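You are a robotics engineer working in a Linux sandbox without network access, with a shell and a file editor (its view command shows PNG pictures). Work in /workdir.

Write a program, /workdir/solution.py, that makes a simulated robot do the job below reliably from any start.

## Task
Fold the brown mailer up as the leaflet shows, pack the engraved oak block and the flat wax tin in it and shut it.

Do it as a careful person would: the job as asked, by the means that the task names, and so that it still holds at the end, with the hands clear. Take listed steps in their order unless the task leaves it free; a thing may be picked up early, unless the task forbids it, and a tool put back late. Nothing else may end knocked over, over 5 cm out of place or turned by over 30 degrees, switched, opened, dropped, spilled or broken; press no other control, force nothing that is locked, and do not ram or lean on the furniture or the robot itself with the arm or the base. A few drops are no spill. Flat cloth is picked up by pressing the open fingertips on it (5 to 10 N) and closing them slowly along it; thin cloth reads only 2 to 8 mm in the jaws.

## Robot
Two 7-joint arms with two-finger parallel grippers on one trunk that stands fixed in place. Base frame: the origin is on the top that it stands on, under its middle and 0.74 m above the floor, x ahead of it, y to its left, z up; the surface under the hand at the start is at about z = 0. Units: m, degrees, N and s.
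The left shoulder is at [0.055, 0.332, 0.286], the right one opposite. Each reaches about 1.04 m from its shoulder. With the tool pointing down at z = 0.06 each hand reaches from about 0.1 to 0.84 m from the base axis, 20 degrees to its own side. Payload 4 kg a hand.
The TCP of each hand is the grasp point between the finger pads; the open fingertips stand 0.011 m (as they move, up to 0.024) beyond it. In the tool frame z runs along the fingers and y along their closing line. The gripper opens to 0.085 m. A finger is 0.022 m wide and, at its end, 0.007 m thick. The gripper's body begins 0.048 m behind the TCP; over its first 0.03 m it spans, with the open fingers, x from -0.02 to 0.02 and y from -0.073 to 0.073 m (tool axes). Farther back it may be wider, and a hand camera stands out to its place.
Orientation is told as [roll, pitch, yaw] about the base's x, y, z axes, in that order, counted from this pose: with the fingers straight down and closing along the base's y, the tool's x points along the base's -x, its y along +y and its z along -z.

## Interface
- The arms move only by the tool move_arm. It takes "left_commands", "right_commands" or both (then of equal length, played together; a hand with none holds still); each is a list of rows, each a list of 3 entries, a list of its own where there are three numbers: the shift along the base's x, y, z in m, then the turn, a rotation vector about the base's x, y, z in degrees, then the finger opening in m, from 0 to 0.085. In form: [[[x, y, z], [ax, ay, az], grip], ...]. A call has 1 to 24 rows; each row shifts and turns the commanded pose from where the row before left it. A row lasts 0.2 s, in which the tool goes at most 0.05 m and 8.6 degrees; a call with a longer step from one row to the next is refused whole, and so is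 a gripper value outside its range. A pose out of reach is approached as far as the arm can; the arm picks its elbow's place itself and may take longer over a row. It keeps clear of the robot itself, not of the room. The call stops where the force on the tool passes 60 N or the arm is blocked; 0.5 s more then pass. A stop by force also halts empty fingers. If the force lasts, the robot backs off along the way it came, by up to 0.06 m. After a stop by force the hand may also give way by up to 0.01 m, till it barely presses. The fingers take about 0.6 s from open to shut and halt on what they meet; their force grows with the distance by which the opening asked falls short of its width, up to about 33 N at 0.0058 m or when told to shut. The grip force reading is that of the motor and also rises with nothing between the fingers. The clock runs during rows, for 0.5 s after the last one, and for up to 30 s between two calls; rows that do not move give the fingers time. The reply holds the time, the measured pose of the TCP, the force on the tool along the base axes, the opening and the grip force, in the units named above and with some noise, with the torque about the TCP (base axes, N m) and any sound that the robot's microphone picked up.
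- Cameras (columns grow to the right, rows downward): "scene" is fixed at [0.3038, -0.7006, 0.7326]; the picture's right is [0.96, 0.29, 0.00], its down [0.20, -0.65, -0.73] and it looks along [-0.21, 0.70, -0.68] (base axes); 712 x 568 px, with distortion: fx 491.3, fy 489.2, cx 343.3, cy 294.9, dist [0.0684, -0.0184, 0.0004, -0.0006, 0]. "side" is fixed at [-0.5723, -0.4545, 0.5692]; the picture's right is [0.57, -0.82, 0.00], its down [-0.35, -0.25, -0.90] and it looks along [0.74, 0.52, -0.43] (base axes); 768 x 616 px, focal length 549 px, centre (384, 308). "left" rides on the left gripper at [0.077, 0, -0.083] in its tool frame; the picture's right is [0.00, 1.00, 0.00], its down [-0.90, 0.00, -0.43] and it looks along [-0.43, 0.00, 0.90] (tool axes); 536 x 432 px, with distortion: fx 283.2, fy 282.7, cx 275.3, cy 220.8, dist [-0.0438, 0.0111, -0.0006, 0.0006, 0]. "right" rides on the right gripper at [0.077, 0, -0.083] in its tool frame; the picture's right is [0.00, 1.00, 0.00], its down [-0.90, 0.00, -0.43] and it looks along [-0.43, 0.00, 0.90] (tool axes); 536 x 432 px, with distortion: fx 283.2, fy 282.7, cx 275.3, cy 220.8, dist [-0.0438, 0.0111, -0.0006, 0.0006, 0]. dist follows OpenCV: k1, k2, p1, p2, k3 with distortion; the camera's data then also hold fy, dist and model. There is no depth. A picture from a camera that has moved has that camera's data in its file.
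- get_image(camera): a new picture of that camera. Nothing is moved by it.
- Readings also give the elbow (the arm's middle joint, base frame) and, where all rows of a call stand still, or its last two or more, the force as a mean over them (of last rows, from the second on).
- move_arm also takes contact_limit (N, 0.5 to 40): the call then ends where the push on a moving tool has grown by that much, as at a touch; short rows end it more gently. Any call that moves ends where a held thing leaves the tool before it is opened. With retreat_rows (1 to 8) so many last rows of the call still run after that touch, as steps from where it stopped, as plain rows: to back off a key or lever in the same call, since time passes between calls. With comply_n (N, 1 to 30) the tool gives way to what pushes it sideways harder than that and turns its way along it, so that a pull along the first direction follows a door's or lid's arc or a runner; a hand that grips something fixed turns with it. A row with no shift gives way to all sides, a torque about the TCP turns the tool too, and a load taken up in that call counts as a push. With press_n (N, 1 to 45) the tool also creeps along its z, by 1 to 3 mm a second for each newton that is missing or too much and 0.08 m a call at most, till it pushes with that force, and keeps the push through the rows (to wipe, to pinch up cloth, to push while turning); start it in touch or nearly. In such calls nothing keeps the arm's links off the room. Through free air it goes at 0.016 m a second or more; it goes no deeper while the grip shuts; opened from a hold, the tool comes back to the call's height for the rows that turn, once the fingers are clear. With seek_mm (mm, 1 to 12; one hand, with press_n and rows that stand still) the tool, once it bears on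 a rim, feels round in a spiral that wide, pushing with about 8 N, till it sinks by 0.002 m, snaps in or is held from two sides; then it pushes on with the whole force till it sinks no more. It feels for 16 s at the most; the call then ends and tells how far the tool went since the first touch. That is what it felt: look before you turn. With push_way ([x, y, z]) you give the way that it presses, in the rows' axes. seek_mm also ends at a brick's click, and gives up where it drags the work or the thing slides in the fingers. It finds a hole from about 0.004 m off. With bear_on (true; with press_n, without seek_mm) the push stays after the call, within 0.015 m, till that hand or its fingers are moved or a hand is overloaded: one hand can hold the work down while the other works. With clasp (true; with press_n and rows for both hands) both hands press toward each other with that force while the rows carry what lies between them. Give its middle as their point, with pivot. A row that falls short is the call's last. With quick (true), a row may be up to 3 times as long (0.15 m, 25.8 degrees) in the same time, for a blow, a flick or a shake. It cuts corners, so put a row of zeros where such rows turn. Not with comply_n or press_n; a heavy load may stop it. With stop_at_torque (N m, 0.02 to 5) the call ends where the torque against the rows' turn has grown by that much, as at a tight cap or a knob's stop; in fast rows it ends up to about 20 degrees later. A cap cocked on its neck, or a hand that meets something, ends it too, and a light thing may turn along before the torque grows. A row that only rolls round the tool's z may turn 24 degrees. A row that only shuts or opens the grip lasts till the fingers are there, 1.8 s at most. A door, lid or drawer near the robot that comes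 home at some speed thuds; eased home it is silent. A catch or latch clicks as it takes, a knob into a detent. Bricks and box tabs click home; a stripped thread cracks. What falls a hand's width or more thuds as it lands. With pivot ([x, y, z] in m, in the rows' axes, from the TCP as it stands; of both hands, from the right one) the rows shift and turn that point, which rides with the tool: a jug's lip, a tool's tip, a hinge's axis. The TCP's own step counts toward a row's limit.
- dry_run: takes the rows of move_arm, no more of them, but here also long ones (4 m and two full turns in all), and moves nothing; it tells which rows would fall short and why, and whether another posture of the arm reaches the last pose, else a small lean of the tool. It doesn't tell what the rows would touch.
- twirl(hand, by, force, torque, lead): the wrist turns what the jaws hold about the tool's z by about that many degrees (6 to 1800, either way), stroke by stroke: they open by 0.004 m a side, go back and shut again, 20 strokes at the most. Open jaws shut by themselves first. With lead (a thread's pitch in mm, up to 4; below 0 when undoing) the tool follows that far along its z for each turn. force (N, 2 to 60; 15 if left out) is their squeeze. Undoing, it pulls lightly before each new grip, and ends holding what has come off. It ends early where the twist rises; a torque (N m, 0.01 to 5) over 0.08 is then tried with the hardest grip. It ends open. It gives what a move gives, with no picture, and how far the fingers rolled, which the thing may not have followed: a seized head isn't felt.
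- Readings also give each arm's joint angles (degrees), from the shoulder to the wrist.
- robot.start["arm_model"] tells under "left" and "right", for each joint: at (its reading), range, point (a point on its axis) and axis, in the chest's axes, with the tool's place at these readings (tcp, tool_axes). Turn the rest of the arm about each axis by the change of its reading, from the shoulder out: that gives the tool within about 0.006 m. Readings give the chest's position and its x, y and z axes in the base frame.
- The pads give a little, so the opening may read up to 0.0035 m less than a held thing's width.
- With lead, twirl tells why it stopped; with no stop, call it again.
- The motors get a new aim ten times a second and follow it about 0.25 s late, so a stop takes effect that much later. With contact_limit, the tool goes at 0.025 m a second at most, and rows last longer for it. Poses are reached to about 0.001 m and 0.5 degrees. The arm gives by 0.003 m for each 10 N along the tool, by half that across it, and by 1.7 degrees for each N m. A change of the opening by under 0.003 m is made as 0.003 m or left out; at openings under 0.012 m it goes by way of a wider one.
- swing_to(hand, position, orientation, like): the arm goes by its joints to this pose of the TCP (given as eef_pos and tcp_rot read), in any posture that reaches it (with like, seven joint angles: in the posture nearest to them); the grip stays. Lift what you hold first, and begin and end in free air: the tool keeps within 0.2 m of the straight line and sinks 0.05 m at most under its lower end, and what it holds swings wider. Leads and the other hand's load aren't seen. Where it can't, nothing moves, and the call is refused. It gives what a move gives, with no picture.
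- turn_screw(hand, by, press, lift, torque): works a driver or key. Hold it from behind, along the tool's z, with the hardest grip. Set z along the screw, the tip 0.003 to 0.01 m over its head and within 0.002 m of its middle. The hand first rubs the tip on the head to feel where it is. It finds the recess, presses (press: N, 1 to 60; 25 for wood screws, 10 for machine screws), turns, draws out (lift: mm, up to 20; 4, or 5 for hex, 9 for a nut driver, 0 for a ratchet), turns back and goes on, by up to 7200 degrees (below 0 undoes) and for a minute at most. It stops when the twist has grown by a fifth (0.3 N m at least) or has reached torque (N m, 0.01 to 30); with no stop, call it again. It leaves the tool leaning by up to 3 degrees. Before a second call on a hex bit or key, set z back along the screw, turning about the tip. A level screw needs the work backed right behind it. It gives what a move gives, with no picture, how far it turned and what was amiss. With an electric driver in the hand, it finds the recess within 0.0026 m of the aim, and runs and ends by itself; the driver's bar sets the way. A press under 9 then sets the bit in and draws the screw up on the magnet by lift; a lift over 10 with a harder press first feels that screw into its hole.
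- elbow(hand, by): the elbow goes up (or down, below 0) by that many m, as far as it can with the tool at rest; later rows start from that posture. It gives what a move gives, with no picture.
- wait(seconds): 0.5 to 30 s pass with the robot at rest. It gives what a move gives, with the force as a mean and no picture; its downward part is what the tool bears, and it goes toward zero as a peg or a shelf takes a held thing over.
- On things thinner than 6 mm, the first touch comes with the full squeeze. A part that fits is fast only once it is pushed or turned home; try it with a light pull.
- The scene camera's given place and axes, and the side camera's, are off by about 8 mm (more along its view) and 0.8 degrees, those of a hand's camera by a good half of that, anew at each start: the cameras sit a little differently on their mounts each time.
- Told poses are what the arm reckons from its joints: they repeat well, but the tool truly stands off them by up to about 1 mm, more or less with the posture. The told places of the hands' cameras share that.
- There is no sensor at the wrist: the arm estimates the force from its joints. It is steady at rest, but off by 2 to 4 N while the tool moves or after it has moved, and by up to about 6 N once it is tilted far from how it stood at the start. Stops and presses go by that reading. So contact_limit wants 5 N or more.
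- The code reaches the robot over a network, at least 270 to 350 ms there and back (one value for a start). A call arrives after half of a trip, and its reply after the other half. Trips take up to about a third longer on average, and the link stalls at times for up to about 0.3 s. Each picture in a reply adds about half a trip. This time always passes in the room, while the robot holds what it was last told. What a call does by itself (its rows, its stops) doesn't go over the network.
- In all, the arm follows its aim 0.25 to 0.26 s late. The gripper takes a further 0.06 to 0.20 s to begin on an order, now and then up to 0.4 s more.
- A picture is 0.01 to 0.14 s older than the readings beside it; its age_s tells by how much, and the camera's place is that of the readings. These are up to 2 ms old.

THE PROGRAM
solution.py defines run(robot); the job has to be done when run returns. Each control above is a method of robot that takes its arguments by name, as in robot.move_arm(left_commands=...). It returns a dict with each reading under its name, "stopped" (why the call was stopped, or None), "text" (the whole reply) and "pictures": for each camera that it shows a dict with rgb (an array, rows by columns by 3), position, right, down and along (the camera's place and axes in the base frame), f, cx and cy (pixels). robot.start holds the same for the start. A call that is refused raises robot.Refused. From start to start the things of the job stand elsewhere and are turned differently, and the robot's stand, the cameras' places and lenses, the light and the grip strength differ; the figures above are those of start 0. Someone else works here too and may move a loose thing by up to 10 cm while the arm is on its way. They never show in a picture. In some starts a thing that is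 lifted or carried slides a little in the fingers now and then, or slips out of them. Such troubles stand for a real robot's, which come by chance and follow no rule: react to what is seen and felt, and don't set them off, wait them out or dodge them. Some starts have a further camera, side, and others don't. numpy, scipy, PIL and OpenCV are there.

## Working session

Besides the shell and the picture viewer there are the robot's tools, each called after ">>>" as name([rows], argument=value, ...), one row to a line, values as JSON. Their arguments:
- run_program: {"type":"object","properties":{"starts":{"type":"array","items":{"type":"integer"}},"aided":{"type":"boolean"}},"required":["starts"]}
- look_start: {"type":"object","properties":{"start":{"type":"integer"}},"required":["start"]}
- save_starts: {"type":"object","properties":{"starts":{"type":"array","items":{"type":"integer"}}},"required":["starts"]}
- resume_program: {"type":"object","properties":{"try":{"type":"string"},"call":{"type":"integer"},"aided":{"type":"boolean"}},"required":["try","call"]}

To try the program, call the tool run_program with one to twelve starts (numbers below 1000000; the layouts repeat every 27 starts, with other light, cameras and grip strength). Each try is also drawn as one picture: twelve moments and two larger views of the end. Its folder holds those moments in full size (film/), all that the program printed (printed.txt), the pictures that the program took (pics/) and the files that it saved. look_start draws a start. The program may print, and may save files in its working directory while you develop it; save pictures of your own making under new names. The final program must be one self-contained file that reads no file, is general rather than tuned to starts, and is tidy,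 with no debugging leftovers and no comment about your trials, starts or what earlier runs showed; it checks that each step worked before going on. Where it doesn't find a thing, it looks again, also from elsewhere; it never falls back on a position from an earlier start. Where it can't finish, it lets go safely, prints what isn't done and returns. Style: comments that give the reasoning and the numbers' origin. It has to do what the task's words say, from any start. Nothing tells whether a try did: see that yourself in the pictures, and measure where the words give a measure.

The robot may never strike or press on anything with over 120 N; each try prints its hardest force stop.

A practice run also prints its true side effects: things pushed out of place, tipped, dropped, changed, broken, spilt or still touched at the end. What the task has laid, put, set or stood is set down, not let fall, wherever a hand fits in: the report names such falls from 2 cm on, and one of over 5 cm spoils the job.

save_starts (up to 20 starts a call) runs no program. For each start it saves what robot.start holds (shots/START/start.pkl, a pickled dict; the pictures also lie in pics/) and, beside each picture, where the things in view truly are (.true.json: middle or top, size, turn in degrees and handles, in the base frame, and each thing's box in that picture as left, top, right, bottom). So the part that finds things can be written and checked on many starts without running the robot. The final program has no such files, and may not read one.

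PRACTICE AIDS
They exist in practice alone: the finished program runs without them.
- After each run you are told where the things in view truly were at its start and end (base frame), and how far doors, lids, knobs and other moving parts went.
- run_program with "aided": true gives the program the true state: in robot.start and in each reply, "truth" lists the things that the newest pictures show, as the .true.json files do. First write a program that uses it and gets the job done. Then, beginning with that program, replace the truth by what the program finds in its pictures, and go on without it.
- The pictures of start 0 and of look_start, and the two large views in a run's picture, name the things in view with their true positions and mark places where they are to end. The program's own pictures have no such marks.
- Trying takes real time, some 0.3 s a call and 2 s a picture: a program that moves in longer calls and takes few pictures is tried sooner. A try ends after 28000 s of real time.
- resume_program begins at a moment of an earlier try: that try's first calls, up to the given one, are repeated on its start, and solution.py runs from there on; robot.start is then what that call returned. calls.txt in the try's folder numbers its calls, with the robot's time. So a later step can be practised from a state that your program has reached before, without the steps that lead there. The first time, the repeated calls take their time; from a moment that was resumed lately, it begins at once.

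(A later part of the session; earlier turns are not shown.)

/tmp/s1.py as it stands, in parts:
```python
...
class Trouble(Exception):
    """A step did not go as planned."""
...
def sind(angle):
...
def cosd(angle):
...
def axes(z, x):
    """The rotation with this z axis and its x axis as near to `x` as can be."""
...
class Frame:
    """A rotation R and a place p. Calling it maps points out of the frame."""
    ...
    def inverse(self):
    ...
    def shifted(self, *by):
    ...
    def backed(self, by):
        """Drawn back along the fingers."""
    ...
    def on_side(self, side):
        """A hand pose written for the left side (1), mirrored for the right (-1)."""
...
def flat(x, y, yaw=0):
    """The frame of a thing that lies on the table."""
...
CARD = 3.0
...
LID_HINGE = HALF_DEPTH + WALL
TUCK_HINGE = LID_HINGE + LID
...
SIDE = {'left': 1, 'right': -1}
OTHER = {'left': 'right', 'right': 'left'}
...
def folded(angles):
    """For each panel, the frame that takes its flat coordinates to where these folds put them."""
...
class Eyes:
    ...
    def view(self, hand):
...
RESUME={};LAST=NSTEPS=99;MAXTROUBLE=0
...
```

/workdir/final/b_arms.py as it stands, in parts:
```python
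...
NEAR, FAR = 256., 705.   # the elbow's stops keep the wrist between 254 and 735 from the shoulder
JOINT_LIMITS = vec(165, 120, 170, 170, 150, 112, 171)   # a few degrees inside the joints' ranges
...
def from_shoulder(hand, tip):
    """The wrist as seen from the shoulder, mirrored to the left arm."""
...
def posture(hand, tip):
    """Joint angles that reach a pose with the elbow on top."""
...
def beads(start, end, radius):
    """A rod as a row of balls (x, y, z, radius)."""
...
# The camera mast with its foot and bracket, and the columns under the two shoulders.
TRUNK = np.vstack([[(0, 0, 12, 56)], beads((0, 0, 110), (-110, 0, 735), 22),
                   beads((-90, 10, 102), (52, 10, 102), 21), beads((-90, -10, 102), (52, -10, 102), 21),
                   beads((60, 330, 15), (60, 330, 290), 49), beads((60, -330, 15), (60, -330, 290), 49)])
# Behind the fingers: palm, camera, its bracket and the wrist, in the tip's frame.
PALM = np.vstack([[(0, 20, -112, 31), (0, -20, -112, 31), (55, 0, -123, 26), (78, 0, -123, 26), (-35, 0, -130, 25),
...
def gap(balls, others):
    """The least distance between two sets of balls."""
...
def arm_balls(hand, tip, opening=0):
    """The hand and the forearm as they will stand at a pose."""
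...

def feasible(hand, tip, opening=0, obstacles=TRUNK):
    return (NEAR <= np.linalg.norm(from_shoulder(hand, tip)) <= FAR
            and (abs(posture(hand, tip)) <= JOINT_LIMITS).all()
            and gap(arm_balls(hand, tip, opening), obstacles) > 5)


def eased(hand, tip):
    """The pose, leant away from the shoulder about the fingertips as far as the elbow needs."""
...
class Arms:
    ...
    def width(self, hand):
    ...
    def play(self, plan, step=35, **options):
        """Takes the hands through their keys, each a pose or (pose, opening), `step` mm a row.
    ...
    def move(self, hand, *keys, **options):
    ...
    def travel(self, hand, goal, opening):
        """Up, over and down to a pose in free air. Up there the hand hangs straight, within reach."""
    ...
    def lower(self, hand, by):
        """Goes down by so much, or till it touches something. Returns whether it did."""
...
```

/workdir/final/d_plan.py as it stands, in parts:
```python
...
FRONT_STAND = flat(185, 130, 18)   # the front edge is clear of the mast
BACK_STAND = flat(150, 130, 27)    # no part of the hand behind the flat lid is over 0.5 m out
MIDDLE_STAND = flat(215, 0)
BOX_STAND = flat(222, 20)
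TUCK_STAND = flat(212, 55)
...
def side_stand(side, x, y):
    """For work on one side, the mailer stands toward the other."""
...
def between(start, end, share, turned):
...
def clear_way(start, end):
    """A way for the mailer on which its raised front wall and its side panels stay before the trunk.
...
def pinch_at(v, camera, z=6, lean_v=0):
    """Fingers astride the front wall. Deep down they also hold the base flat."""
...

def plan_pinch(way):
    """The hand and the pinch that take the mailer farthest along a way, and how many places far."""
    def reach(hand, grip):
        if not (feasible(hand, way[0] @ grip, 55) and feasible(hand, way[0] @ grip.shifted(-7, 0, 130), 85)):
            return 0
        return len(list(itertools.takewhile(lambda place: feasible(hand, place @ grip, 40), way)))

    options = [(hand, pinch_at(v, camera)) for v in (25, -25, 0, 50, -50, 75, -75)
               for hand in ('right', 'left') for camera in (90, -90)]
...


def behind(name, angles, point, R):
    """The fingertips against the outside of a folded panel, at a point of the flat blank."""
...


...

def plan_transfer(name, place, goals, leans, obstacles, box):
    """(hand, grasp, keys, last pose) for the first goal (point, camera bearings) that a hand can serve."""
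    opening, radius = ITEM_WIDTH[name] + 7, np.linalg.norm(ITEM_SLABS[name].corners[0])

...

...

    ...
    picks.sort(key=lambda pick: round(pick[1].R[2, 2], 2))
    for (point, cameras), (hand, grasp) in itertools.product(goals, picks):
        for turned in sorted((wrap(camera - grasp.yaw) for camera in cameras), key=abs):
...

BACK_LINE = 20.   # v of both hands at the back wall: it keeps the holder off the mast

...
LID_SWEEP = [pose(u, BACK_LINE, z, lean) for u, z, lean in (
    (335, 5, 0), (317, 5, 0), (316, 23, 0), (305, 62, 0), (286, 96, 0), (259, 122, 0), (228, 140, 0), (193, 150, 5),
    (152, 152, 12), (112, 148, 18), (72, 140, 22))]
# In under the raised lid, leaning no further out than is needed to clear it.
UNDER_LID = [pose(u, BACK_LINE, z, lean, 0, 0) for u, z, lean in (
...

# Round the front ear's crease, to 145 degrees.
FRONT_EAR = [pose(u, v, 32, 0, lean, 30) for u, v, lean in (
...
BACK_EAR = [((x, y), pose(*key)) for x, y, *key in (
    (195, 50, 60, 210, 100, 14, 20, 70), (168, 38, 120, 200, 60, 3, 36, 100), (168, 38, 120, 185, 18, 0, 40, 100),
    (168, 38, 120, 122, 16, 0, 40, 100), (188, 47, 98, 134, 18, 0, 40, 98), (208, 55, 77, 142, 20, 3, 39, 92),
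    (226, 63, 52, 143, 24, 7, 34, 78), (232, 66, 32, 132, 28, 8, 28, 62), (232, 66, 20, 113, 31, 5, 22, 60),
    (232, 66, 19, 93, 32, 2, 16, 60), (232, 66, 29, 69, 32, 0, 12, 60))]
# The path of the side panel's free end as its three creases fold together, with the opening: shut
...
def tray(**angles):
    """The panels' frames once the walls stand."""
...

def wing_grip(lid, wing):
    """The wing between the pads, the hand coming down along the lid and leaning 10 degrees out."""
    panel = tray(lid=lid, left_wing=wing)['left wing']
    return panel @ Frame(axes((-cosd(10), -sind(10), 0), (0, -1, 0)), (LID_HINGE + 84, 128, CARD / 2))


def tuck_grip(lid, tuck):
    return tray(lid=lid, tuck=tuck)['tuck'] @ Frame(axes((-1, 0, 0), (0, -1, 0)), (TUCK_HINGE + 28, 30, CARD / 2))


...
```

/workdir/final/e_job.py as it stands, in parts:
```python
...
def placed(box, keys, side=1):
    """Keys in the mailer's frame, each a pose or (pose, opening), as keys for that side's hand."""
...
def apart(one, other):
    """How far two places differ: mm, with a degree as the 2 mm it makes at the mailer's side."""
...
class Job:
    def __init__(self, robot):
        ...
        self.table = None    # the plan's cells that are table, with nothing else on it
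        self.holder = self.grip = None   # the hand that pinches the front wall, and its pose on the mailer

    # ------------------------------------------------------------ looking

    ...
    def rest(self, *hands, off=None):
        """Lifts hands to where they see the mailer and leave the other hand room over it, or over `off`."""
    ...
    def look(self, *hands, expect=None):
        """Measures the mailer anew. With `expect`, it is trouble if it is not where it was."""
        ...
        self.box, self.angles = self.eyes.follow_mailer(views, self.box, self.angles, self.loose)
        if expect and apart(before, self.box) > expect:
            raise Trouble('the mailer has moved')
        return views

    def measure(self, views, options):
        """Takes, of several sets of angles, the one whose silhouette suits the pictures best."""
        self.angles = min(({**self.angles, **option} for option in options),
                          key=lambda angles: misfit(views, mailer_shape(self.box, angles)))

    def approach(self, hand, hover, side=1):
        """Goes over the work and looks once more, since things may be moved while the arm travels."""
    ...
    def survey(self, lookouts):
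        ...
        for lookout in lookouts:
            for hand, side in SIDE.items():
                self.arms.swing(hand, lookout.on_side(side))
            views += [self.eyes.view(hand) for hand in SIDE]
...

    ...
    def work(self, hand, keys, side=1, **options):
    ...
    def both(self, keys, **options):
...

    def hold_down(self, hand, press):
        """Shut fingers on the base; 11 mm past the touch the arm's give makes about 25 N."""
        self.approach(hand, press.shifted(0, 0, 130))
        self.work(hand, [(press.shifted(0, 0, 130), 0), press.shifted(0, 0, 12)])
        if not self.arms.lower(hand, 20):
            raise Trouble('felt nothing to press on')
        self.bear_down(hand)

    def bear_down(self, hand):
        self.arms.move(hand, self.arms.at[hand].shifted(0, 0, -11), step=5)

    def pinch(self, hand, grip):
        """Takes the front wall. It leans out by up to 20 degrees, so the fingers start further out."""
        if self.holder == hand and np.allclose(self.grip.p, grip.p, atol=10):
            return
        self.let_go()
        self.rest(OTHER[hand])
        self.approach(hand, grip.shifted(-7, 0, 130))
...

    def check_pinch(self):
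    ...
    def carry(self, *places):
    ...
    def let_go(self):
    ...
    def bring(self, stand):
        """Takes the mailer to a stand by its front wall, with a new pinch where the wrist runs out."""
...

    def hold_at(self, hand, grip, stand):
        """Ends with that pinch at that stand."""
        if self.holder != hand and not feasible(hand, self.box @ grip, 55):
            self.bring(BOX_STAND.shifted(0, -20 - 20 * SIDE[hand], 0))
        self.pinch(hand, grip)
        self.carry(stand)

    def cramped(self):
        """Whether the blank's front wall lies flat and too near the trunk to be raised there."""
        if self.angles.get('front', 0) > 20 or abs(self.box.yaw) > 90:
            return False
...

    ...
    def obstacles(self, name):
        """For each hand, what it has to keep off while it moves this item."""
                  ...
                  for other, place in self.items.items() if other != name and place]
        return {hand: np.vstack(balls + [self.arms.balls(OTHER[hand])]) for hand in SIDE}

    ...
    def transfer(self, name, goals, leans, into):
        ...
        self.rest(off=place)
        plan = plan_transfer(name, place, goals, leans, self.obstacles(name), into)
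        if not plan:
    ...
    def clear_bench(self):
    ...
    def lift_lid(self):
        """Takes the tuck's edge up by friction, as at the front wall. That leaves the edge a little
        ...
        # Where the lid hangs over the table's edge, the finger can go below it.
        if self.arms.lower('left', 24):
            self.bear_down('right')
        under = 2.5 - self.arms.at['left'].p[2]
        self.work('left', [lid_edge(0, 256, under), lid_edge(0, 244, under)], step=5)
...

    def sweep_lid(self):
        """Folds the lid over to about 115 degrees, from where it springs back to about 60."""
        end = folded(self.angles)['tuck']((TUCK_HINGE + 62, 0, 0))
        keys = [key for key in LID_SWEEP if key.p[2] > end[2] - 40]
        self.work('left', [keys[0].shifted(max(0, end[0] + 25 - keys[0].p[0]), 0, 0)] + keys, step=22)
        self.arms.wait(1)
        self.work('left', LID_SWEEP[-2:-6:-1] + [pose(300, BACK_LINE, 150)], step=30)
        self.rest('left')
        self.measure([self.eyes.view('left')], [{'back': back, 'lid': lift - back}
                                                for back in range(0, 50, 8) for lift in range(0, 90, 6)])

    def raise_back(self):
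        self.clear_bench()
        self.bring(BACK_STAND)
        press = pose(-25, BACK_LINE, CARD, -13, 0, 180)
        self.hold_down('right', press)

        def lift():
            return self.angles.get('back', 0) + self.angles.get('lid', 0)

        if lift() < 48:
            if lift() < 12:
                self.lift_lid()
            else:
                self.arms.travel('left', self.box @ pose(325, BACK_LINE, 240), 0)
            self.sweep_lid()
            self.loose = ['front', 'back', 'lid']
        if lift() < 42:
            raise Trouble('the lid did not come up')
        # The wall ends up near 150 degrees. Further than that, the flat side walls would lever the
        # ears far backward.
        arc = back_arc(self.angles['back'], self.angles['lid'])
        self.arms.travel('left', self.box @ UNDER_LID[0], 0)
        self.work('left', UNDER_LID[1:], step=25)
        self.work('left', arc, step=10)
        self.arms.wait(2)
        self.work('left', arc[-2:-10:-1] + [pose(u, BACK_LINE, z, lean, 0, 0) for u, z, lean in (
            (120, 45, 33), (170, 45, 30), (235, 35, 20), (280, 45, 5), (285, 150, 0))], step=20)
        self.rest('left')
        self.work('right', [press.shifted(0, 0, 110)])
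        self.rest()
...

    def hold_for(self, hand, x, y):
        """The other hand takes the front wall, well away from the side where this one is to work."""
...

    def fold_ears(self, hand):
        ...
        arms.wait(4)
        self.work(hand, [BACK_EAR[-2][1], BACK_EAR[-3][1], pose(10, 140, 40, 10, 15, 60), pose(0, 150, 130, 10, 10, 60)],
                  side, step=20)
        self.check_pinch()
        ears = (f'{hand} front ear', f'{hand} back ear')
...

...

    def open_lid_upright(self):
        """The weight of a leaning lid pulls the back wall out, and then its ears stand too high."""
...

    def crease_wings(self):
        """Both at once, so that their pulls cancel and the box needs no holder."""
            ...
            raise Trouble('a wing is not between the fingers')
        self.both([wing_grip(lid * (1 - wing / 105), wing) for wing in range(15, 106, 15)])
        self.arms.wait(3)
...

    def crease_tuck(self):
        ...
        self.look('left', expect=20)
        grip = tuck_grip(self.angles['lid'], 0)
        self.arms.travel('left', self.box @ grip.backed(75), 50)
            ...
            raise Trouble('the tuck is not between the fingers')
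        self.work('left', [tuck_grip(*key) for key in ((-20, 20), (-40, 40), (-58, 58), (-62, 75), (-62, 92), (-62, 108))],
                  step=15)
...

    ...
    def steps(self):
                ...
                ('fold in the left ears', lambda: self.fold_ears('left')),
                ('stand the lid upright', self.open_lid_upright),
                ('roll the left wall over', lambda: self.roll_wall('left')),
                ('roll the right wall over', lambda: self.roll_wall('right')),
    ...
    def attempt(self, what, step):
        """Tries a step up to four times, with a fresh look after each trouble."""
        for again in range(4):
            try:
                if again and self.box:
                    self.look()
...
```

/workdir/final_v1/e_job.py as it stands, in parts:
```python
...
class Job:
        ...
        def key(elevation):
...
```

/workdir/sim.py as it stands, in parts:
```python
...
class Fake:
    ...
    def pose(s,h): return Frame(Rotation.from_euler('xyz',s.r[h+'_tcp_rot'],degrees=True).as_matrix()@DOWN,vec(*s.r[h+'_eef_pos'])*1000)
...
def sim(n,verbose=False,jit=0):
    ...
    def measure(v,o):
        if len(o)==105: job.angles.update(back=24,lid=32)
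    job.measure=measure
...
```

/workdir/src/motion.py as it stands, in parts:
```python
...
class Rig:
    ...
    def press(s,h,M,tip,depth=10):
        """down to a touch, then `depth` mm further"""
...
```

>>> resume_program(try="056_start7", call=27, aided=true)

```text
start 7: the program ran to its end; ended at 105 s after 20 calls; force stops 0; side effects: none; picture: runs/057_start7/film.png
truly, at the start (base frame, m): brown mailer middle [0.126, -0.115, 0.002], turned -87.0 degrees; engraved oak block middle [0.062, 0.181, 0.01], turned 60.0 degrees; brown mailer inside top [0.13, -0.115, 0.003], turned -87.0 degrees; flat wax tin middle [0.195, -0.444, 0.01], turned -146.0 degrees; mailer leaflet middle [0.382, -0.574, 0.133], turned -96.0 degrees; brown mailer tuck flap middle [0.404, -0.101, 0.002], turned to -0.0 degrees (shut 90.0, open 0.0); brown mailer left lid wing middle [0.309, 0.012, 0.002], turned to 0.0 degrees (shut 90.0, open 0.0); brown mailer lid middle [0.315, -0.105, 0.002], turned to -0.0 degrees (shut 90.0, open 0.0); brown mailer back wall middle [0.221, -0.11, 0.002], turned to -0.0 degrees (shut 90.0, open 0.0); brown mailer left back ear middle [0.213, 0.017, 0.002], turned to 0.0 degrees (shut 90.0, open 0.0); brown mailer right lid wing middle [0.321, -0.222, 0.002], turned to 0.0 degrees (shut 90.0, open 0.0); brown mailer right back ear middle [0.227, -0.238, 0.002], turned to 0.0 degrees (shut 90.0, open 0.0); brown mailer left outer wall middle [0.119, 0.022, 0.002], turned to 0.0 degrees (shut 90.0, open 0.0); brown mailer left wall top middle [0.117, 0.058, 0.002], turned to 0.0 degrees (shut 90.0, open 0.0); brown mailer left inner wall middle [0.115, 0.095, 0.002], turned to 0.0 degrees (shut 90.0, open 0.0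); brown mailer right outer wall middle [0.134, -0.252, 0.002], turned to 0.0 degrees (shut 90.0, open 0.0)
truly, at the end (base frame, m): brown mailer middle [0.126, -0.115, 0.002], turned -87.0 degrees; engraved oak block middle [0.062, 0.181, 0.01], turned 60.0 degrees; flat wax tin middle [0.195, -0.444, 0.01], turned -146.0 degrees; brown mailer left inner wall middle [0.115, 0.095, 0.002], turned to 0.0 degrees (shut 90.0, open 0.0); brown mailer left wall top middle [0.117, 0.058, 0.002], turned to 0.0 degrees (shut 90.0, open 0.0); brown mailer left outer wall middle [0.119, 0.022, 0.002], turned to 0.0 degrees (shut 90.0, open 0.0); brown mailer left front ear middle [0.026, 0.007, 0.002], turned to -0.0 degrees (shut 90.0, open 0.0); brown mailer left back ear middle [0.213, 0.017, 0.002], turned to 0.0 degrees (shut 90.0, open 0.0); brown mailer left lid wing middle [0.309, 0.012, 0.002], turned to 0.0 degrees (shut 90.0, open 0.0)
truly, parts that move: brown mailer tuck flap turns from 90 (shut) to 0 (open) degrees: -0 at the start, -0 to -0 on the way, -0 at the end; brown mailer left lid wing turns from 90 (shut) to 0 (open) degrees: 0 at the start, 0 to 0 on the way, 0 at the end; brown mailer lid turns from 90 (shut) to 0 (open) degrees: -0 at the start, -0 to -0 on the way, -0 at the end; brown mailer back wall turns from 90 (shut) to 0 (open) degrees: -0 at the start, -0 to -0 on the way, -0 at the end; brown mailer left back ear turns from 90 (shut) to 0 (open) degrees: 0 at the start, 0 to 0 on the way, 0 at the end; brown mailer right lid wing turns from 90 (shut) to 0 (open) degrees: 0 at the start, 0 to 0 on the way, 0 at the end; brown mailer right back ear turns from 90 (shut) to 0 (open) degrees: 0 at the start, 0 to 0 on the way, 0 at the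 end; brown mailer left outer wall turns from 90 (shut) to 0 (open) degrees: 0 at the start, 0 to 0 on the way, 0 at the end
: the arm would meet the other arm; short by 0.142 m and 128.0 degrees; another posture of the arm reaches the last pose)
[ 62.3 182.5   4. ] -120 [ -8.6 -15.1 -98.5] True 6 [ 86.8  52.1   0.   80.4  -5.3  56.6 156.7] right hand would fall short: row 1 (row 1: the arm would meet the other arm; short by 0.039 m and 23.0 degrees; another posture of the arm reaches the last pose)
[ 81.  215.1 108.2] 60 [-17.  -29.7 -94. ] False -18 [ 83.1  56.3   0.   51.7  -7.6  90.5 -21.7] right hand would fall short: row 1 (row 1: the arm would meet the other arm; short by 0.115 m and 11.0 degrees; no clear posture reaches the last pose from here; it does with the tool turned by [14.0, 25.0, -10.0] degrees about the base axes)
[ 62.3 182.5   4.9] 60 [-17.  -29.7 -94. ] False -22 [ 84.5  58.9   0.   67.1  -8.5  72.5 -20.4] right hand would fall short: row 1 (row 1: the arm would meet the other arm; short by 0.196 m and 12.0 degrees; no clear posture reaches the last pose from here; it does with the tool turned by [7.0, 12.0, -5.0] degrees about the base axes)
[ 43.7 149.8 108.2] -120 [ 17.   29.7 -94. ] False -10 [100.9  26.3   0.  113.9  29.   27.4 114.9] right hand would fall short: row 1 (row 1: the arm would meet the robot's body; short by 0.007 m and 6.0 degrees; another posture of the arm reaches the last pose)
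[ 62.3 182.5   4.9] -120 [ 17.   29.7 -94. ] True 6 [ 97.5  41.6   0.  112.5  51.1  15.4  94.4] right hand would fall short: row 1 (row 1: the arm would meet the robot's body; short by 0.024 m and 15.0 degrees; another posture of the arm reaches the last pose)
[ 43.7 149.8 108.2] 60 [ 17.   29.7 -94. ] False -10 [100.9  26.3   0.  113.9  29.   27.4 -65.1] every row is in reach
[ 62.3 182.5   4.9] 60 [ 17.   29.7 -94. ] True 6 [ 97.5  41.6   0.  112.5  51.1  15.4 -85.6] every row is in reach
[ 81.  215.1 108.2] -120 [-17.  -29.7 -94. ] False -18 [ 83.1  56.3   0.   51.7  -7.6  90.5 158.3] right hand would fall short: row 1 (row 1: the arm would meet the other arm; short by 0.159 m and 137.0 degrees; no clear posture reaches the last pose from here; it does with the tool turned by [14.0, 3.0, -4.0] degrees about the base axes)
[ 62.3 182.5   4.9] -120 [-17.  -29.7 -94. ] False -18 [ 84.5  58.9   0.   67.1  -8.5  72.5 159.6] right hand would fall short: row 1 (row 1: the arm would meet the other arm; short by 0.221 m and 130.0 degrees; no clear posture reaches the last pose from here; it does with the tool turned by [-4.0, 14.0, -4.0] degrees about the base axes)
```

```bash
cd /workdir; cut -c1-260 runs/057_start7/printed.txt | head -14
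```

```text
[ 62.3 182.9 310.1] 60.00000000000001 [309.8 422.  330.2] [88.8, 28.4, -1.6, 63.9, 0.9, 87.9, -30.2] [-18.2, -6.2, 1.9, 103.6, 0.3, 82.7, -49.8] [0.0151, 0.321, 0.704]
[ 62.3 182.5 113. ] 60 [   0.    0. -100.] True 10 [ 89.7  36.8   0.   87.2   0.   55.9 -29.5] right hand would fall short: row 1 (row 1: the arm would meet the other arm; short by 0.025 m and 0.0 degrees; another posture of the arm reaches the last pose)
[ 62.3 182.5   3. ] 60 [   0.    0. -100.] True 11 [ 89.7  46.8   0.   92.3   0.   40.9 -29.5] right hand would fall short: row 1 (row 1: the arm would meet the other arm; short by 0.136 m and 0.0 degrees; another posture of the arm reaches the last pose)
[ 62.3 182.5 113. ] -120 [   0.    0. -100.] True 45 [ 89.7  36.8   0.   87.2   0.   55.9 150.5] right hand would fall short: row 1 (row 1: the arm would meet the robot's body; short by 0.011 m and 10.0 degrees; another posture of the arm reaches the last pose
[ 62.3 182.5   3. ] -120 [   0.    0. -100.] True 46 [ 89.7  46.8   0.   92.3   0.   40.9 150.5] right hand would fall short: row 1 (row 1: the arm would meet the robot's body; short by 0.018 m and 11.0 degrees; another posture of the arm reaches the last pose
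[ 71.8 199.1 112.3] 60 [ -8.6 -15.1 -98.5] False -20 [ 86.   45.4   0.   71.1  -4.5  72.5 -24.1] right hand would fall short: row 1 (row 1: the arm would meet the other arm; short by 0.094 m and 4.0 degrees; no clear posture reaches the last pose from here; it
[ 62.3 182.5   4. ] 60 [ -8.6 -15.1 -98.5] False -9 [ 86.8  52.1   0.   80.4  -5.3  56.6 -23.3] right hand would fall short: row 1 (row 1: the arm would meet the other arm; short by 0.179 m and 6.0 degrees; no clear posture reaches the last pose from here; it 
[ 52.9 165.9 112.3] -120 [  8.6  15.1 -98.5] True 36 [ 94.6  30.3   0.  101.3   8.7  40.5 139.4] right hand would fall short: row 1 (row 1: the arm would meet the robot's body; short by 0.011 m and 10.0 degrees; another posture of the arm reaches the last pose
[ 62.3 182.5   4. ] -120 [  8.6  15.1 -98.5] True 40 [ 93.3  43.1   0.  103.   12.4  26.1 136.1] right hand would fall short: row 1 (row 1: the arm would meet the robot's body; short by 0.024 m and 15.0 degrees; another posture of the arm reaches the last pose
[ 52.9 165.9 112.3] 60 [  8.6  15.1 -98.5] True 38 [ 94.6  30.3   0.  101.3   8.7  40.5 -40.6] every row is in reach
[ 62.3 182.5   4. ] 60 [  8.6  15.1 -98.5] True 30 [ 93.3  43.1   0.  103.   12.4  26.1 -43.9] every row is in reach
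[ 71.8 199.1 112.3] -120 [ -8.6 -15.1 -98.5] False -1 [ 86.   45.4   0.   71.1  -4.5  72.5 155.9] right hand would fall short: row 1 (row 1: the arm would meet the other arm; short by 0.142 m and 128.0 degrees; another posture of the arm reaches the last pose)
[ 62.3 182.5   4. ] -120 [ -8.6 -15.1 -98.5] True 6 [ 86.8  52.1   0.   80.4  -5.3  56.6 156.7] right hand would fall short: row 1 (row 1: the arm would meet the other arm; short by 0.039 m and 23.0 degrees; another posture of the arm reaches the last pose)
[ 81.  215.1 108.2] 60 [-17.  -29.7 -94. ] False -18 [ 83.1  56.3   0.   51.7  -7.6  90.5 -21.7] right hand would fall short: row 1 (row 1: the arm would meet the other arm; short by 0.115 m and 11.0 degrees; no clear posture reaches the last pose from here; i
```

```bash
cd /workdir; cp -r final final_v2; python3 - <<'E'
def sub(p,pairs):
    s=open(p).read()
    for a,b in pairs:
        if isinstance(a,tuple):
            i=s.index(a[0]); j=s.index(a[1],i); s=s[:i]+b+s[j:]
        else:
            assert s.count(a)==1,(s.count(a),a); s=s.replace(a,b)
    open(p,'w').write(s)
open('/workdir/ed.py','w').write('''def sub(p,pairs):
    p='/workdir/final/'+p+'.py'; s=open(p).read()
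    for a,b in pairs:
        if isinstance(a,tuple):
            i=s.index(a[0]); j=s.index(a[1],i); s=s[:i]+b+s[j:]
        else:
            assert s.count(a)==1,(s.count(a),a); s=s.replace(a,b)
    open(p,'w').write(s)
''')
sub('final/b_arms.py',[('''def feasible(hand, tip, opening=0, obstacles=TRUNK):
    return (NEAR <= np.linalg.norm(from_shoulder(hand, tip)) <= FAR
            and (abs(posture(hand, tip)) <= JOINT_LIMITS).all()
            and gap(arm_balls(hand, tip, opening), obstacles) > 5)
''','''def feasible(hand, tip, opening=0, obstacles=TRUNK):
    if not NEAR <= np.linalg.norm(from_shoulder(hand, tip)) <= FAR or (abs(posture(hand, tip)) > JOINT_LIMITS).any():
        return False
    balls = arm_balls(hand, tip, opening)
    return gap(balls, obstacles) > 5 and gap(balls, COLUMNS[OTHER[hand]]) > ARM_GAP
'''),('''TRUNK = np.vstack([[(0, 0, 12, 56)], beads((0, 0, 110), (-110, 0, 735), 22),
                   beads((-90, 10, 102), (52, 10, 102), 21), beads((-90, -10, 102), (52, -10, 102), 21),
                   beads((60, 330, 15), (60, 330, 290), 49), beads((60, -330, 15), (60, -330, 290), 49)])
''','''COLUMNS = {hand: beads((60, 330 * side, 15), (60, 330 * side, 290), 49) for hand, side in SIDE.items()}
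TRUNK = np.vstack([[(0, 0, 12, 56)], beads((0, 0, 110), (-110, 0, 735), 22), *COLUMNS.values(),
                   beads((-90, 10, 102), (52, 10, 102), 21), beads((-90, -10, 102), (52, -10, 102), 21)])
ARM_GAP = 28.   # the robot keeps one arm about this far from the other
''')])
sub('final/d_plan.py',[
('''MIDDLE_STAND = flat(215, 0)
''','''FOLD_STAND = flat(225, -25)
'''),
(('def plan_pinch(way):','def behind('),'''def pinch_reach(hand, grip, way):
    """How many places far this pinch takes the mailer along a way."""
    if not (feasible(hand, way[0] @ grip, 55) and feasible(hand, way[0] @ grip.shifted(-7, 0, 130), 85)):
        return 0
    return len(list(itertools.takewhile(lambda place: feasible(hand, place @ grip, 40), way)))


def plan_pinch(way):
    """The hand and the pinch that take the mailer farthest along a way, and how many places far."""
    options = [(hand, pinch_at(v, camera)) for v in (25, -25, 0, 50, -50, 75, -75)
               for hand in ('right', 'left') for camera in (90, -90)]
    return max(((*option, pinch_reach(*option, way)) for option in options), key=lambda plan: plan[2])


'''),
('def plan_transfer(name, place, goals, leans, obstacles, box):\n    """(hand, grasp, keys, last pose) for the first goal (point, camera bearings) that a hand can serve."""',
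 'def plan_transfer(name, place, goals, leans, obstacles, box, skip):\n    """(hand, grasp, keys, last pose) for the first goal (point, camera bearings) that a hand can serve.\n\n    The `skip` best grasps come last, so that one that has failed is not tried again and again."""'),
('itertools.product(goals, picks):','itertools.product(goals, picks[skip:] + picks[:skip]):'),
('BACK_LINE = 20.   # v of both hands at the back wall: it keeps the holder off the mast','BACK_LINE = 25.   # v of both hands at the flat lid: it keeps the holder off the mast'),
(('# In under the raised lid','# Round the front ear'),'''

def back_stand(back):
    """Where the mailer stands at this angle of the back wall: the hand at the lid keeps its distance."""
    return between(BACK_STAND, FOLD_STAND, np.interp(back, (25, 115), (0, 1)), FOLD_STAND.yaw - BACK_STAND.yaw)


'''),
('(232, 66, 32, 132, 28, 8, 28, 62), (232, 66, 20, 113, 31, 5, 22, 60),\n    (232, 66, 19, 93, 32, 2, 16, 60), (232, 66, 29, 69, 32, 0, 12, 60))]',
 '(232, 66, 32, 132, 28, 4, 28, 62), (232, 66, 20, 113, 31, -5, 22, 55),\n    (232, 66, 19, 93, 32, -9, 16, 55), (232, 66, 30, 69, 32, -13, 12, 55))]'),
('''def wing_grip(lid, wing):''','''def wing_grip(lid, wing, back=90):'''),
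("tray(lid=lid, left_wing=wing)['left wing']\n    return panel @","tray(back=back, lid=lid, left_wing=wing)['left wing']\n    return panel @"),
])
sub('final/e_job.py',[
("        self.holder = self.grip = None   # the hand that pinches the front wall, and its pose on the mailer\n",
 "        self.holder = self.grip = None   # the hand that pinches the front wall, and its pose on the mailer\n        self.troubles = 0    # in the present step\n"),
('''        if expect and apart(before, self.box) > expect:
            raise Trouble('the mailer has moved')
''','''        if expect and apart(before, self.box) > expect:
            raise Trouble('the mailer has moved')
        if self.holder:
            # The pads tell the wall's plane better than a picture does. Along it, it may have slid.
            self.check_pinch()
            held = self.arms.at[self.holder] @ self.grip.inverse()
            slid = held.inverse()(self.box.p)[1]
            self.box, self.grip = flat(*held((0, slid, 0))[:2], held.yaw), self.grip.shifted(0, -slid, 0)
'''),
(('    def hold_down(self','    def pinch(self'),'''    def hold_down(self, hand, press):
        """Shut fingers on the base; 11 mm past the touch the arm's give makes about 25 N."""
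        self.approach(hand, press.shifted(0, 0, 130))
        self.work(hand, [(press.shifted(0, 0, 130), 0), press.shifted(0, 0, 12)])
        if not self.arms.lower(hand, 20):
            raise Trouble('felt nothing to press on')
        self.arms.move(hand, self.arms.at[hand].shifted(0, 0, -11), step=5)

'''),
('''        if self.holder == hand and np.allclose(self.grip.p, grip.p, atol=10):
            return
        self.let_go()
''','''        self.let_go()
'''),
(('    def hold_at(self','    def cramped'),'''    def hold_at(self, hand, grip, stand):
        """Ends with that pinch at that stand."""
        if self.holder != hand or not np.allclose(self.grip.p, grip.p, atol=15):
            way = clear_way(self.box, stand)
            if pinch_reach(hand, grip, way) < len(way):
                self.bring(stand)
            self.pinch(hand, grip)
        self.carry(*clear_way(self.box, stand)[1:])

'''),
("self.obstacles(name), into)","self.obstacles(name), into, self.troubles)"),
("[self.arms.balls(OTHER[hand])]) for hand in SIDE}","[self.arms.balls(OTHER[hand]) + (0, 0, 0, ARM_GAP)]) for hand in SIDE}"),
('''        if self.arms.lower('left', 24):
            self.bear_down('right')
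''','''        self.arms.lower('left', 24)
'''),
(("    def sweep_lid","    def hold_for"),'''    def sweep_lid(self):
        """Folds the lid over to about 115 degrees, from where it springs back to about 55."""
        end = folded(self.angles)['tuck']((TUCK_HINGE + 62, 0, 0))
        keys = [key for key in LID_SWEEP if key.p[2] > end[2] - 40]
        self.work('left', [keys[0].shifted(max(0, end[0] + 25 - keys[0].p[0]), 0, 0)] + keys, step=22)
        self.work('left', LID_SWEEP[-2:-6:-1] + [pose(300, BACK_LINE, 150)], step=30)
        self.rest('left')
        self.measure([self.eyes.view('left')], [{'lid': angle} for angle in range(0, 90, 4)])
        self.loose = ['front', 'lid']

    def pinch_flap(self, grips, reach, what):
        """Slides open fingers `reach` mm along standing flaps and shuts them. `grips` are by hand."""
        for hand, grip in grips.items():
            self.arms.travel(hand, grip.backed(reach), 70)
        if not self.arms.play({hand: [grip] for hand, grip in grips.items()}, contact_limit=8):
            raise Trouble(f'the fingers met something on their way over {what}')
        self.arms.play({hand: [(grip, 0)] for hand, grip in grips.items()})
        if not all(1.2 < self.arms.width(hand) < 2 * CARD for hand in grips):
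            raise Trouble(f'{what} is not between the fingers')

    def raise_back(self):
        """A push on the lid only bends the lid's own hinge. But a pinched wing fixes the lid, and
        the back wall then has to follow like a crank."""
        self.clear_bench()
        back = self.angles.get('back', 0)
        self.hold_at('right', pinch_at(BACK_LINE, 90), back_stand(back))
        if back + self.angles.get('lid', 0) < 12:
            self.lift_lid()
            self.sweep_lid()
        elif back + self.angles['lid'] < 44:
            self.arms.travel('left', self.box @ pose(325, BACK_LINE, 240), 0)
            self.sweep_lid()
        slope = back + self.angles['lid']
        if slope < 44:
            raise Trouble('the lid did not come up')
        self.pinch_flap({'left': self.box @ wing_grip(slope - back, 0, back)}, 110, 'the wing')
        self.angles['back'], self.loose = 45, ['front', 'back', 'lid']
        # Beyond 155 degrees the flat side panels would lever the ears far backward. On the way back
        # the lid is bent forward, so that it stays upright: its weight would pull the wall out.
        folds = [(angle, np.interp(angle, (back, 120), (slope, 90))) for angle in np.linspace(back, 155, 13)[1:]]
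        folds += [(140, 90), (125, 92), (110, 98), (100, 106), (92, 108), (87, 87)]
        stands = [back_stand(angle) for angle in np.maximum.accumulate([angle for angle, _ in folds])]
        front = folded({'front': 90})['front'].inverse() @ self.grip
        self.arms.play({
            'left': [stand @ wing_grip(slope - angle, 0, angle).shifted(0, 0, 2) for stand, (angle, slope) in zip(stands, folds)],
            'right': [stand @ folded({'front': np.interp(angle, (100, 140), (90, 80))})['front'] @ front
                      for stand, (angle, _) in zip(stands, folds)]}, step=12)
        self.box = stands[-1]
        self.arms.grip('left', 40)
        self.arms.move('left', self.arms.at['left'].backed(125))
        self.rest('left')
        self.angles.update({'back': 86, 'lid': 0, 'left back ear': -20, 'right back ear': -20})
        self.measure(self.look('left'), [{'back': back, 'lid': slope - back}
                                         for back in range(0, 100, 6) for slope in range(24, 110, 6)])
        if self.angles['back'] < 72:
            raise Trouble('the back wall did not stay up')

    def side_look(self, hand):
        return self.approach(hand, pose(-12, 135, 185, 0, 0, 90), SIDE[hand])

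'''),
(("    def open_lid_upright","    def crease_wings"),''),
("                ('stand the lid upright', self.open_lid_upright),\n",""),
(("        for hand, side in SIDE.items():\n            self.arms.travel(hand, self.box @ wing_grip(lid, 0)","        self.both([wing_grip(lid * (1"),
 "        self.pinch_flap({hand: self.box @ wing_grip(lid, 0).on_side(side) for hand, side in SIDE.items()}, 125, 'a wing')\n"),
(("        grip = tuck_grip(self.angles['lid'], 0)","        self.work('left', [tuck_grip(*key)"),
 "        self.pinch_flap({'left': self.box @ tuck_grip(self.angles['lid'], 0)}, 75, 'the tuck')\n"),
('''        for again in range(4):
            try:
                if again and self.box:''','''        for self.troubles in range(4):
            try:
                if self.troubles and self.box:'''),
])
E
sed -i "s/if len(o)==105: job.angles.update(back=24,lid=32)/if len(o)==23: job.angles.update(lid=54)/" sim.py; python3 sim.py 0 5 6 7 13 20 21 11
```

```text
0 (201.3,154.9,-9.0) tin>[272. 484.] cage pr25 pr25 pl45 pr25 pr-45 pr25 pl45 block>box tin>box pr-55 779 cpu5
5 (173.4,-80.4,178.0) block>[ 216. -552.] tin>[ 104. -580.] pr25 pr25 pl45 pr25 pr-45 pr25 pl45 block>box tin>box pr-55 776 cpu6
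6 (115.9,157.1,0.0) tin>[160. 568.] cage pr25 pr25 pl45 pr25 pr-45 pr25 pl45 block>box tin>box pr-55 774 cpu3
7 (126.4,-115.1,3.0) block>[  20. -580.] cage pr25 pr25 pl45 pr25 pr-45 pr25 pl45 block>box tin>None tin>[ 244. -524.] tin>box pr-55 819 cpu4
13 (171.0,139.4,-167.0) block>[160. 568.] pr25 pr25 pl45 pr25 pr-45 pr25 pl45 block>box tin>box pr-55 754 cpu4
20 (110.2,161.0,-1.0) tin>[132. 596.] cage pr25 pr25 pl45 pr25 pr-45 pr25 pl45 block>box tin>box pr-55 775 cpu3
21 (120.0,-135.0,177.0) block>[ 216. -552.] tin>[ 104. -580.] pl0 pr25 pr25 pr25 pl45 pr25 pr-45 pr25 pl45 block>box tin>box pr-55 823 cpu5
11 (144.7,-118.9,-15.0) block>[ 216. -552.] cage pr25 pr25 pl45 pr25 pr-45 pr25 pl45 block>box tin>None tin>[  20. -580.] tin>box pr-55 816 cpu4
('raise the back wall', 'r', 'other') (-8, 0, array([164.,   0.,   6.])) 8
('raise the back wall', 'l', 'other') (-7, 0, array([258., 103., 150.])) 8
('fold in the right ears', 'r', 'near') (-15, 0, array([252., -47.,  31.])) 8
('fold in the left ears', 'l', 'near') (-15, 0, array([252.,  47.,  31.])) 8
('roll the left wall ove', 'l', 'j7') (-5, 0, array([229., 116.,  77.])) 8
('roll the right wall ov', 'r', 'j7') (-5, 0, array([ 229., -116.,   77.])) 8
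('crease the tuck', 'l', 'other') (-7, 0, array([359.,  85., 144.])) 8
('find the mailer, the b', 'l', 'wall') (-52, 6, array([497., 565., 310.])) 1
('raise the front wall', 'r', 'leaf') (-5, 6, array([366.,  36.,  -1.])) 1
('fold in the right ears', 'r', 'leaf') (-4, 20, array([ 288., -147.,   18.])) 1
```

```bash
cd /workdir; python3 - <<'E'
from ed import sub
sub('d_plan',[
(('def wing_grip','def tuck_grip'),'''def wing_grip(lid, wing, back=90, camera=-1):
    """The wing between the pads. The hand comes down along the lid, leaning 10 degrees out, with its
    camera on the inner (-1) or outer side (1)."""
    panel = tray(back=back, lid=lid, left_wing=wing)['left wing']
    return panel @ Frame(axes((-cosd(10), -sind(10), 0), (0, camera, 0)), (LID_HINGE + 84, 128, CARD / 2))


''')])
sub('e_job',[
("wing_grip(slope - back, 0, back)}","wing_grip(slope - back, 0, back, 1)}"),
("wing_grip(slope - angle, 0, angle).shifted","wing_grip(slope - angle, 0, angle, 1).shifted"),
('''        self.work(hand, [BACK_EAR[-2][1], BACK_EAR[-3][1], pose(10, 140, 40, 10, 15, 60), pose(0, 150, 130, 10, 10, 60)],
                  side, step=20)
''','''        away = [BACK_EAR[-2][1], BACK_EAR[-3][1], pose(0, 140, 40, 5, 15, 55), pose(-10, 150, 130, 5, 10, 55)]
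        arms.move(hand, *[eased(hand, key) for key in placed(self.box, away, side)], step=20)
''')])
E
cat > t14.py <<'E'
import sys; sys.argv=['x']
exec(open('/workdir/sim.py').read().split("if __name__")[0])
def why(h,t,o=40): B=arm_balls(h,t,o); return t.p,round(np.linalg.norm(from_shoulder(h,t))),posture(h,t)[4:],round(gap(B,TRUNK)),round(gap(B,COLUMNS[OTHER[h]]))
for st_ in (BACK_STAND,FRONT_STAND):
  for c in (90,-90): print(c,why('right',st_@pinch_at(25,c)),why('right',st_@pinch_at(25,c).shifted(-7,0,130),85))
for st_ in (FOLD_STAND,side_stand(1,205,54),side_stand(1,232,66),side_stand(-1,232,66)):
  print(why('right',st_@pinch_at(-45,-90)),why('right',st_@pinch_at(-45,-90).shifted(-7,0,130),85))
print(why('left',FOLD_STAND@pinch_at(45,90)),why('left',FOLD_STAND@pinch_at(45,90).shifted(-7,0,130),85))
E
python3 t14.py
```

```text
90 (array([ 83.9, 124.4,   6. ]), 458, array([ 0. , 33.9, 30. ]), 54, 62) (array([ 77.7, 121.2, 136. ]), 488, array([ 0. , 53.5, 29.2]), 65, 65)
-90 (array([ 83.9, 124.4,   6. ]), 458, array([  -0. ,   33.9, -150. ]), 38, 101) (array([ 77.7, 121.2, 136. ]), 488, array([   0. ,   53.5, -150.8]), 67, 104)
90 (array([118.9, 134.8,   6. ]), 472, array([ 0. , 35.6, 25.2]), 51, 51) (array([112.2, 132.6, 136. ]), 501, array([ 0. , 54.7, 24.4]), 51, 51)
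-90 (array([118.9, 134.8,   6. ]), 472, array([   0. ,   35.6, -154.8]), 61, 96) (array([112.2, 132.6, 136. ]), 501, array([  -0. ,   54.7, -155.6]), 92, 96)
(array([163.6, -70. ,   6. ]), 285, array([   0. ,   11.8, -158.3]), 48, 306) (array([156.6, -70. , 136. ]), 333, array([   0. ,   42.4, -159.6]), 70, 304)
(array([143.6, -99. ,   6. ]), 252, array([   0. ,    6.8, -160.1]), 60, 329) (array([136.6, -99. , 136. ]), 305, array([   0. ,   41.4, -161.7]), 81, 328)
(array([ 170.6, -111. ,    6. ]), 251, array([   0. ,    6.8, -153.2]), 84, 347) (array([ 163.6, -111. ,  136. ]), 304, array([   0. ,   41.4, -154.7]), 100, 345)
(array([170.6,  21. ,   6. ]), 372, array([  -0. ,   23.2, -162.5]), 31, 222) (array([163.6,  21. , 136. ]), 410, array([   0. ,   47. , -163.6]), 56, 219)
(array([163.6,  20. ,   6. ]), 331, array([  -0. ,   18. , -161.5]), 24, 258) (array([156.6,  20. , 136. ]), 373, array([   0. ,   44.5, -162.7]), 51, 256)
```

```bash
cd /workdir; python3 - <<'E'
from ed import sub
sub('e_job',[
('''            way = clear_way(self.box, stand)
            if pinch_reach(hand, grip, way) < len(way):
                self.bring(stand)
''','''            way = clear_way(self.box, stand)[:-2]   # the stands themselves are chosen to be just in reach
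            if pinch_reach(hand, grip, way) < len(way):
                self.bring(stand)
''')])
E
python3 sim.py 0 5 6 7 13 20 21 11; grep -h "== 2" runs/056_start{0,13,5}/log.txt
```

```text
0 (201.3,154.9,-9.0) tin>[272. 484.] cage pr25 pl45 pr-45 pl45 block>box tin>box pr-55 712 cpu4
5 (173.4,-80.4,178.0) block>[ 216. -552.] tin>[ 104. -580.] pr25 pl45 pr-45 pl45 block>box tin>box pr-55 709 cpu6
6 (115.9,157.1,0.0) tin>[160. 568.] cage pr25 pl45 pr-45 pl45 block>box tin>box pr-55 707 cpu4
7 (126.4,-115.1,3.0) block>[  20. -580.] cage pr25 pl45 pr-45 pl45 block>box tin>None tin>[ 244. -524.] tin>box pr-55 752 cpu4
20 (110.2,161.0,-1.0) tin>[132. 596.] cage pr25 pl45 pr-45 pl45 block>box tin>box pr-55 708 cpu3
13 (171.0,139.4,-167.0) block>[160. 568.] pr25 pl45 pr-45 pl45 block>box tin>box pr-55 687 cpu5
11 (144.7,-118.9,-15.0) block>[ 216. -552.] cage pr25 pl45 pr-45 pl45 block>box tin>None tin>[  20. -580.] tin>box pr-55 749 cpu4
21 (120.0,-135.0,177.0) block>[ 216. -552.] tin>[ 104. -580.] pl0 pr25 pr25 pl45 pr-45 pl45 block>box tin>box pr-55 756 cpu5
('roll the left wall ove', 'l', 'j7') (-5, 0, array([229., 116.,  77.])) 8
('roll the right wall ov', 'r', 'j7') (-5, 0, array([ 229., -116.,   77.])) 8
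('crease the tuck', 'l', 'other') (-7, 0, array([359.,  85., 144.])) 8
('find the mailer, the b', 'l', 'wall') (-52, 6, array([497., 565., 310.])) 1
('raise the front wall', 'r', 'leaf') (-5, 6, array([366.,  36.,  -1.])) 1
('fold in the right ears', 'r', 'leaf') (-4, 20, array([ 288., -147.,   18.])) 1
== 2 raise the back wall call 77 t 245.0
== 2 raise the back wall call 60 t 178.9
== 2 raise the back wall call 76 t 213.3
```

```bash
cd /workdir; python3 build.py tr=0 056_start0:2 056_start13:2 056_start5:2
```

```text
056_start0 ['== 2 raise the back wall call 77 t 245.0']
056_start13 ['== 2 raise the back wall call 60 t 178.9']
056_start5 ['== 2 raise the back wall call 76 t 213.3']
```

>>> resume_program(try="056_start13", call=60, aided=true)

```text
start 13: the program ran to its end; ended at 261 s after 23 calls; force stops 0; side effects: none; picture: runs/058_start13/film.png
truly, at the start (base frame, m): brown mailer middle [0.171, 0.139, 0.002], turned 103.0 degrees; engraved oak block middle [0.059, -0.208, 0.01], turned 34.0 degrees; brown mailer inside top [0.167, 0.139, 0.003], turned 103.0 degrees; flat wax tin middle [0.314, 0.508, 0.01], turned 35.0 degrees; brown mailer left front ear middle [0.292, 0.037, 0.002], turned to -0.0 degrees (shut 90.0, open 0.0); brown mailer left wall top middle [0.211, -0.03, 0.002], turned to 0.0 degrees (shut 90.0, open 0.0); brown mailer left outer wall middle [0.203, 0.006, 0.002], turned to 0.0 degrees (shut 90.0, open 0.0); brown mailer left inner wall middle [0.22, -0.065, 0.002], turned to 0.0 degrees (shut 90.0, open 0.0); brown mailer front wall middle [0.263, 0.162, 0.002], turned to 0.0 degrees (shut 90.0, open 0.0); brown mailer left back ear middle [0.109, -0.006, 0.002], turned to 0.0 degrees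 (shut 90.0, open 0.0); brown mailer right front ear middle [0.232, 0.285, 0.002], turned to -0.0 degrees (shut 90.0, open 0.0); brown mailer back wall middle [0.078, 0.117, 0.002], turned to -0.0 degrees (shut 90.0, open 0.0); brown mailer right outer wall middle [0.139, 0.273, 0.002], turned to 0.0 degrees (shut 90.0, open 0.0); brown mailer left lid wing middle [0.014, -0.018, 0.002], turned to 0.0 degrees (shut 90.0, open 0.0); brown mailer right wall top middle [0.13, 0.309, 0.002], turned to 0.0 degrees (shut 90.0, open 0.0)
truly, at the end (base frame, m): brown mailer middle [0.169, 0.139, 0.002], turned 103.0 degrees; engraved oak block middle [0.162, 0.57, 0.01], turned 45.0 degrees; brown mailer inside top [0.165, 0.138, 0.003], turned 103.0 degrees; flat wax tin middle [0.314, 0.508, 0.01], turned 35.0 degrees; brown mailer back wall middle [0.076, 0.118, 0.002], turned to 0.0 degrees (shut 90.0, open 0.0); brown mailer front wall middle [0.237, 0.155, 0.034], turned to 75.2 degrees (shut 90.0, open 0.0); brown mailer left back ear middle [0.106, -0.006, 0.002], turned to 0.1 degrees (shut 90.0, open 0.0); brown mailer left outer wall middle [0.199, 0.006, 0.002], turned to 0.1 degrees (shut 90.0, open 0.0); brown mailer left front ear middle [0.265, 0.03, 0.033], turned to -0.0 degrees (shut 90.0, open 0.0); brown mailer lid middle [-0.015, 0.098, 0.002], turned to -0.0 degrees (shut 90.0, open 0.0); brown mailer left wall top middle [0.207, -0.03, 0.002], turned to -0.0 degrees (shut 90.0, open 0.0); brown mailer right back ear middle [0.05, 0.243, 0.002], turned to 0.0 degrees (shut 90.0, open 0.0); brown mailer left lid wing middle [0.011, -0.017, 0.002], turned to 0.0 degrees (shut 90.0, open 0.0); brown mailer right outer wall middle [0.139, 0.273, 0.002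], turned to 0.1 degrees (shut 90.0, open 0.0); brown mailer right front ear middle [0.209, 0.279, 0.033], turned to -0.0 degrees (shut 90.0, open 0.0); brown mailer left inner wall middle [0.215, -0.066, 0.002], turned to -0.0 degrees (shut 90.0, open 0.0)
truly, parts that move: brown mailer left front ear turns from 90 (shut) to 0 (open) degrees: -0 at the start, -0 to -0 on the way, -0 at the end; brown mailer left wall top turns from 90 (shut) to 0 (open) degrees: 0 at the start, 0 to 0 on the way, -0 at the end; brown mailer left outer wall turns from 90 (shut) to 0 (open) degrees: 0 at the start, 0 to 0.2 on the way, 0.1 at the end; brown mailer left inner wall turns from 90 (shut) to 0 (open) degrees: 0 at the start, 0 to 0 on the way, -0 at the end; brown mailer front wall turns from 90 (shut) to 0 (open) degrees: 0 at the start, 0 to 132.4 on the way, 75.2 at the end; brown mailer left back ear turns from 90 (shut) to 0 (open) degrees: 0 at the start, 0 to 0.1 on the way, 0.1 at the end; brown mailer right front ear turns from 90 (shut) to 0 (open) degrees: -0 at the start, -0 to -0 on the way, -0 at the end; brown mailer back wall turns from 90 (shut) to 0 (open) degrees: -0 at the start, -0 to 0.1 on the way, 0 at the end
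Trying to raise the front wall: the mailer is not to be made out in the pictures.
```

```bash
cd /workdir; cut -c1-260 $(ls -d runs/* | tail -1)/log.txt
```

```text
== 0 find the mailer, the block and the tin call 0 t 179.8
  item block c17 (160.5,569.0,45.8) | true [162. 570.  10.] 45.0
  item tin c17 (312.2,506.4,-0.9) | true [314. 508.  10.] 35.0
 found c17 t237 (167.4,137.3,-167.2)  | err(1.9,1.5,-0.2) true front=75
== 1 raise the front wall call 17 t 236.6
 look rl 2s c23 t260 (167.4,137.3,-167.2)  | err(1.9,1.5,-0.2) true front=75
!! trouble at call 23 
end call 23 t 259.8
```

```bash
cd /workdir; python3 - <<'E'
from ed import sub
sub('harness',[('''    for (t,k),blob in RESUME.items():
        if abs(t-robot.start['t'])<0.02: undump''','''    for (t,k),blob in sorted(RESUME.items(),key=lambda x:abs(x[0][0]-robot.start['t']))[:1]:
        if abs(t-robot.start['t'])<5: undump''')])
E
python3 build.py tr=0 056_start0:2 056_start13:2 056_start5:2
```

```text
056_start0 ['== 2 raise the back wall call 77 t 245.0']
056_start13 ['== 2 raise the back wall call 60 t 178.9']
056_start5 ['== 2 raise the back wall call 76 t 213.3']
```

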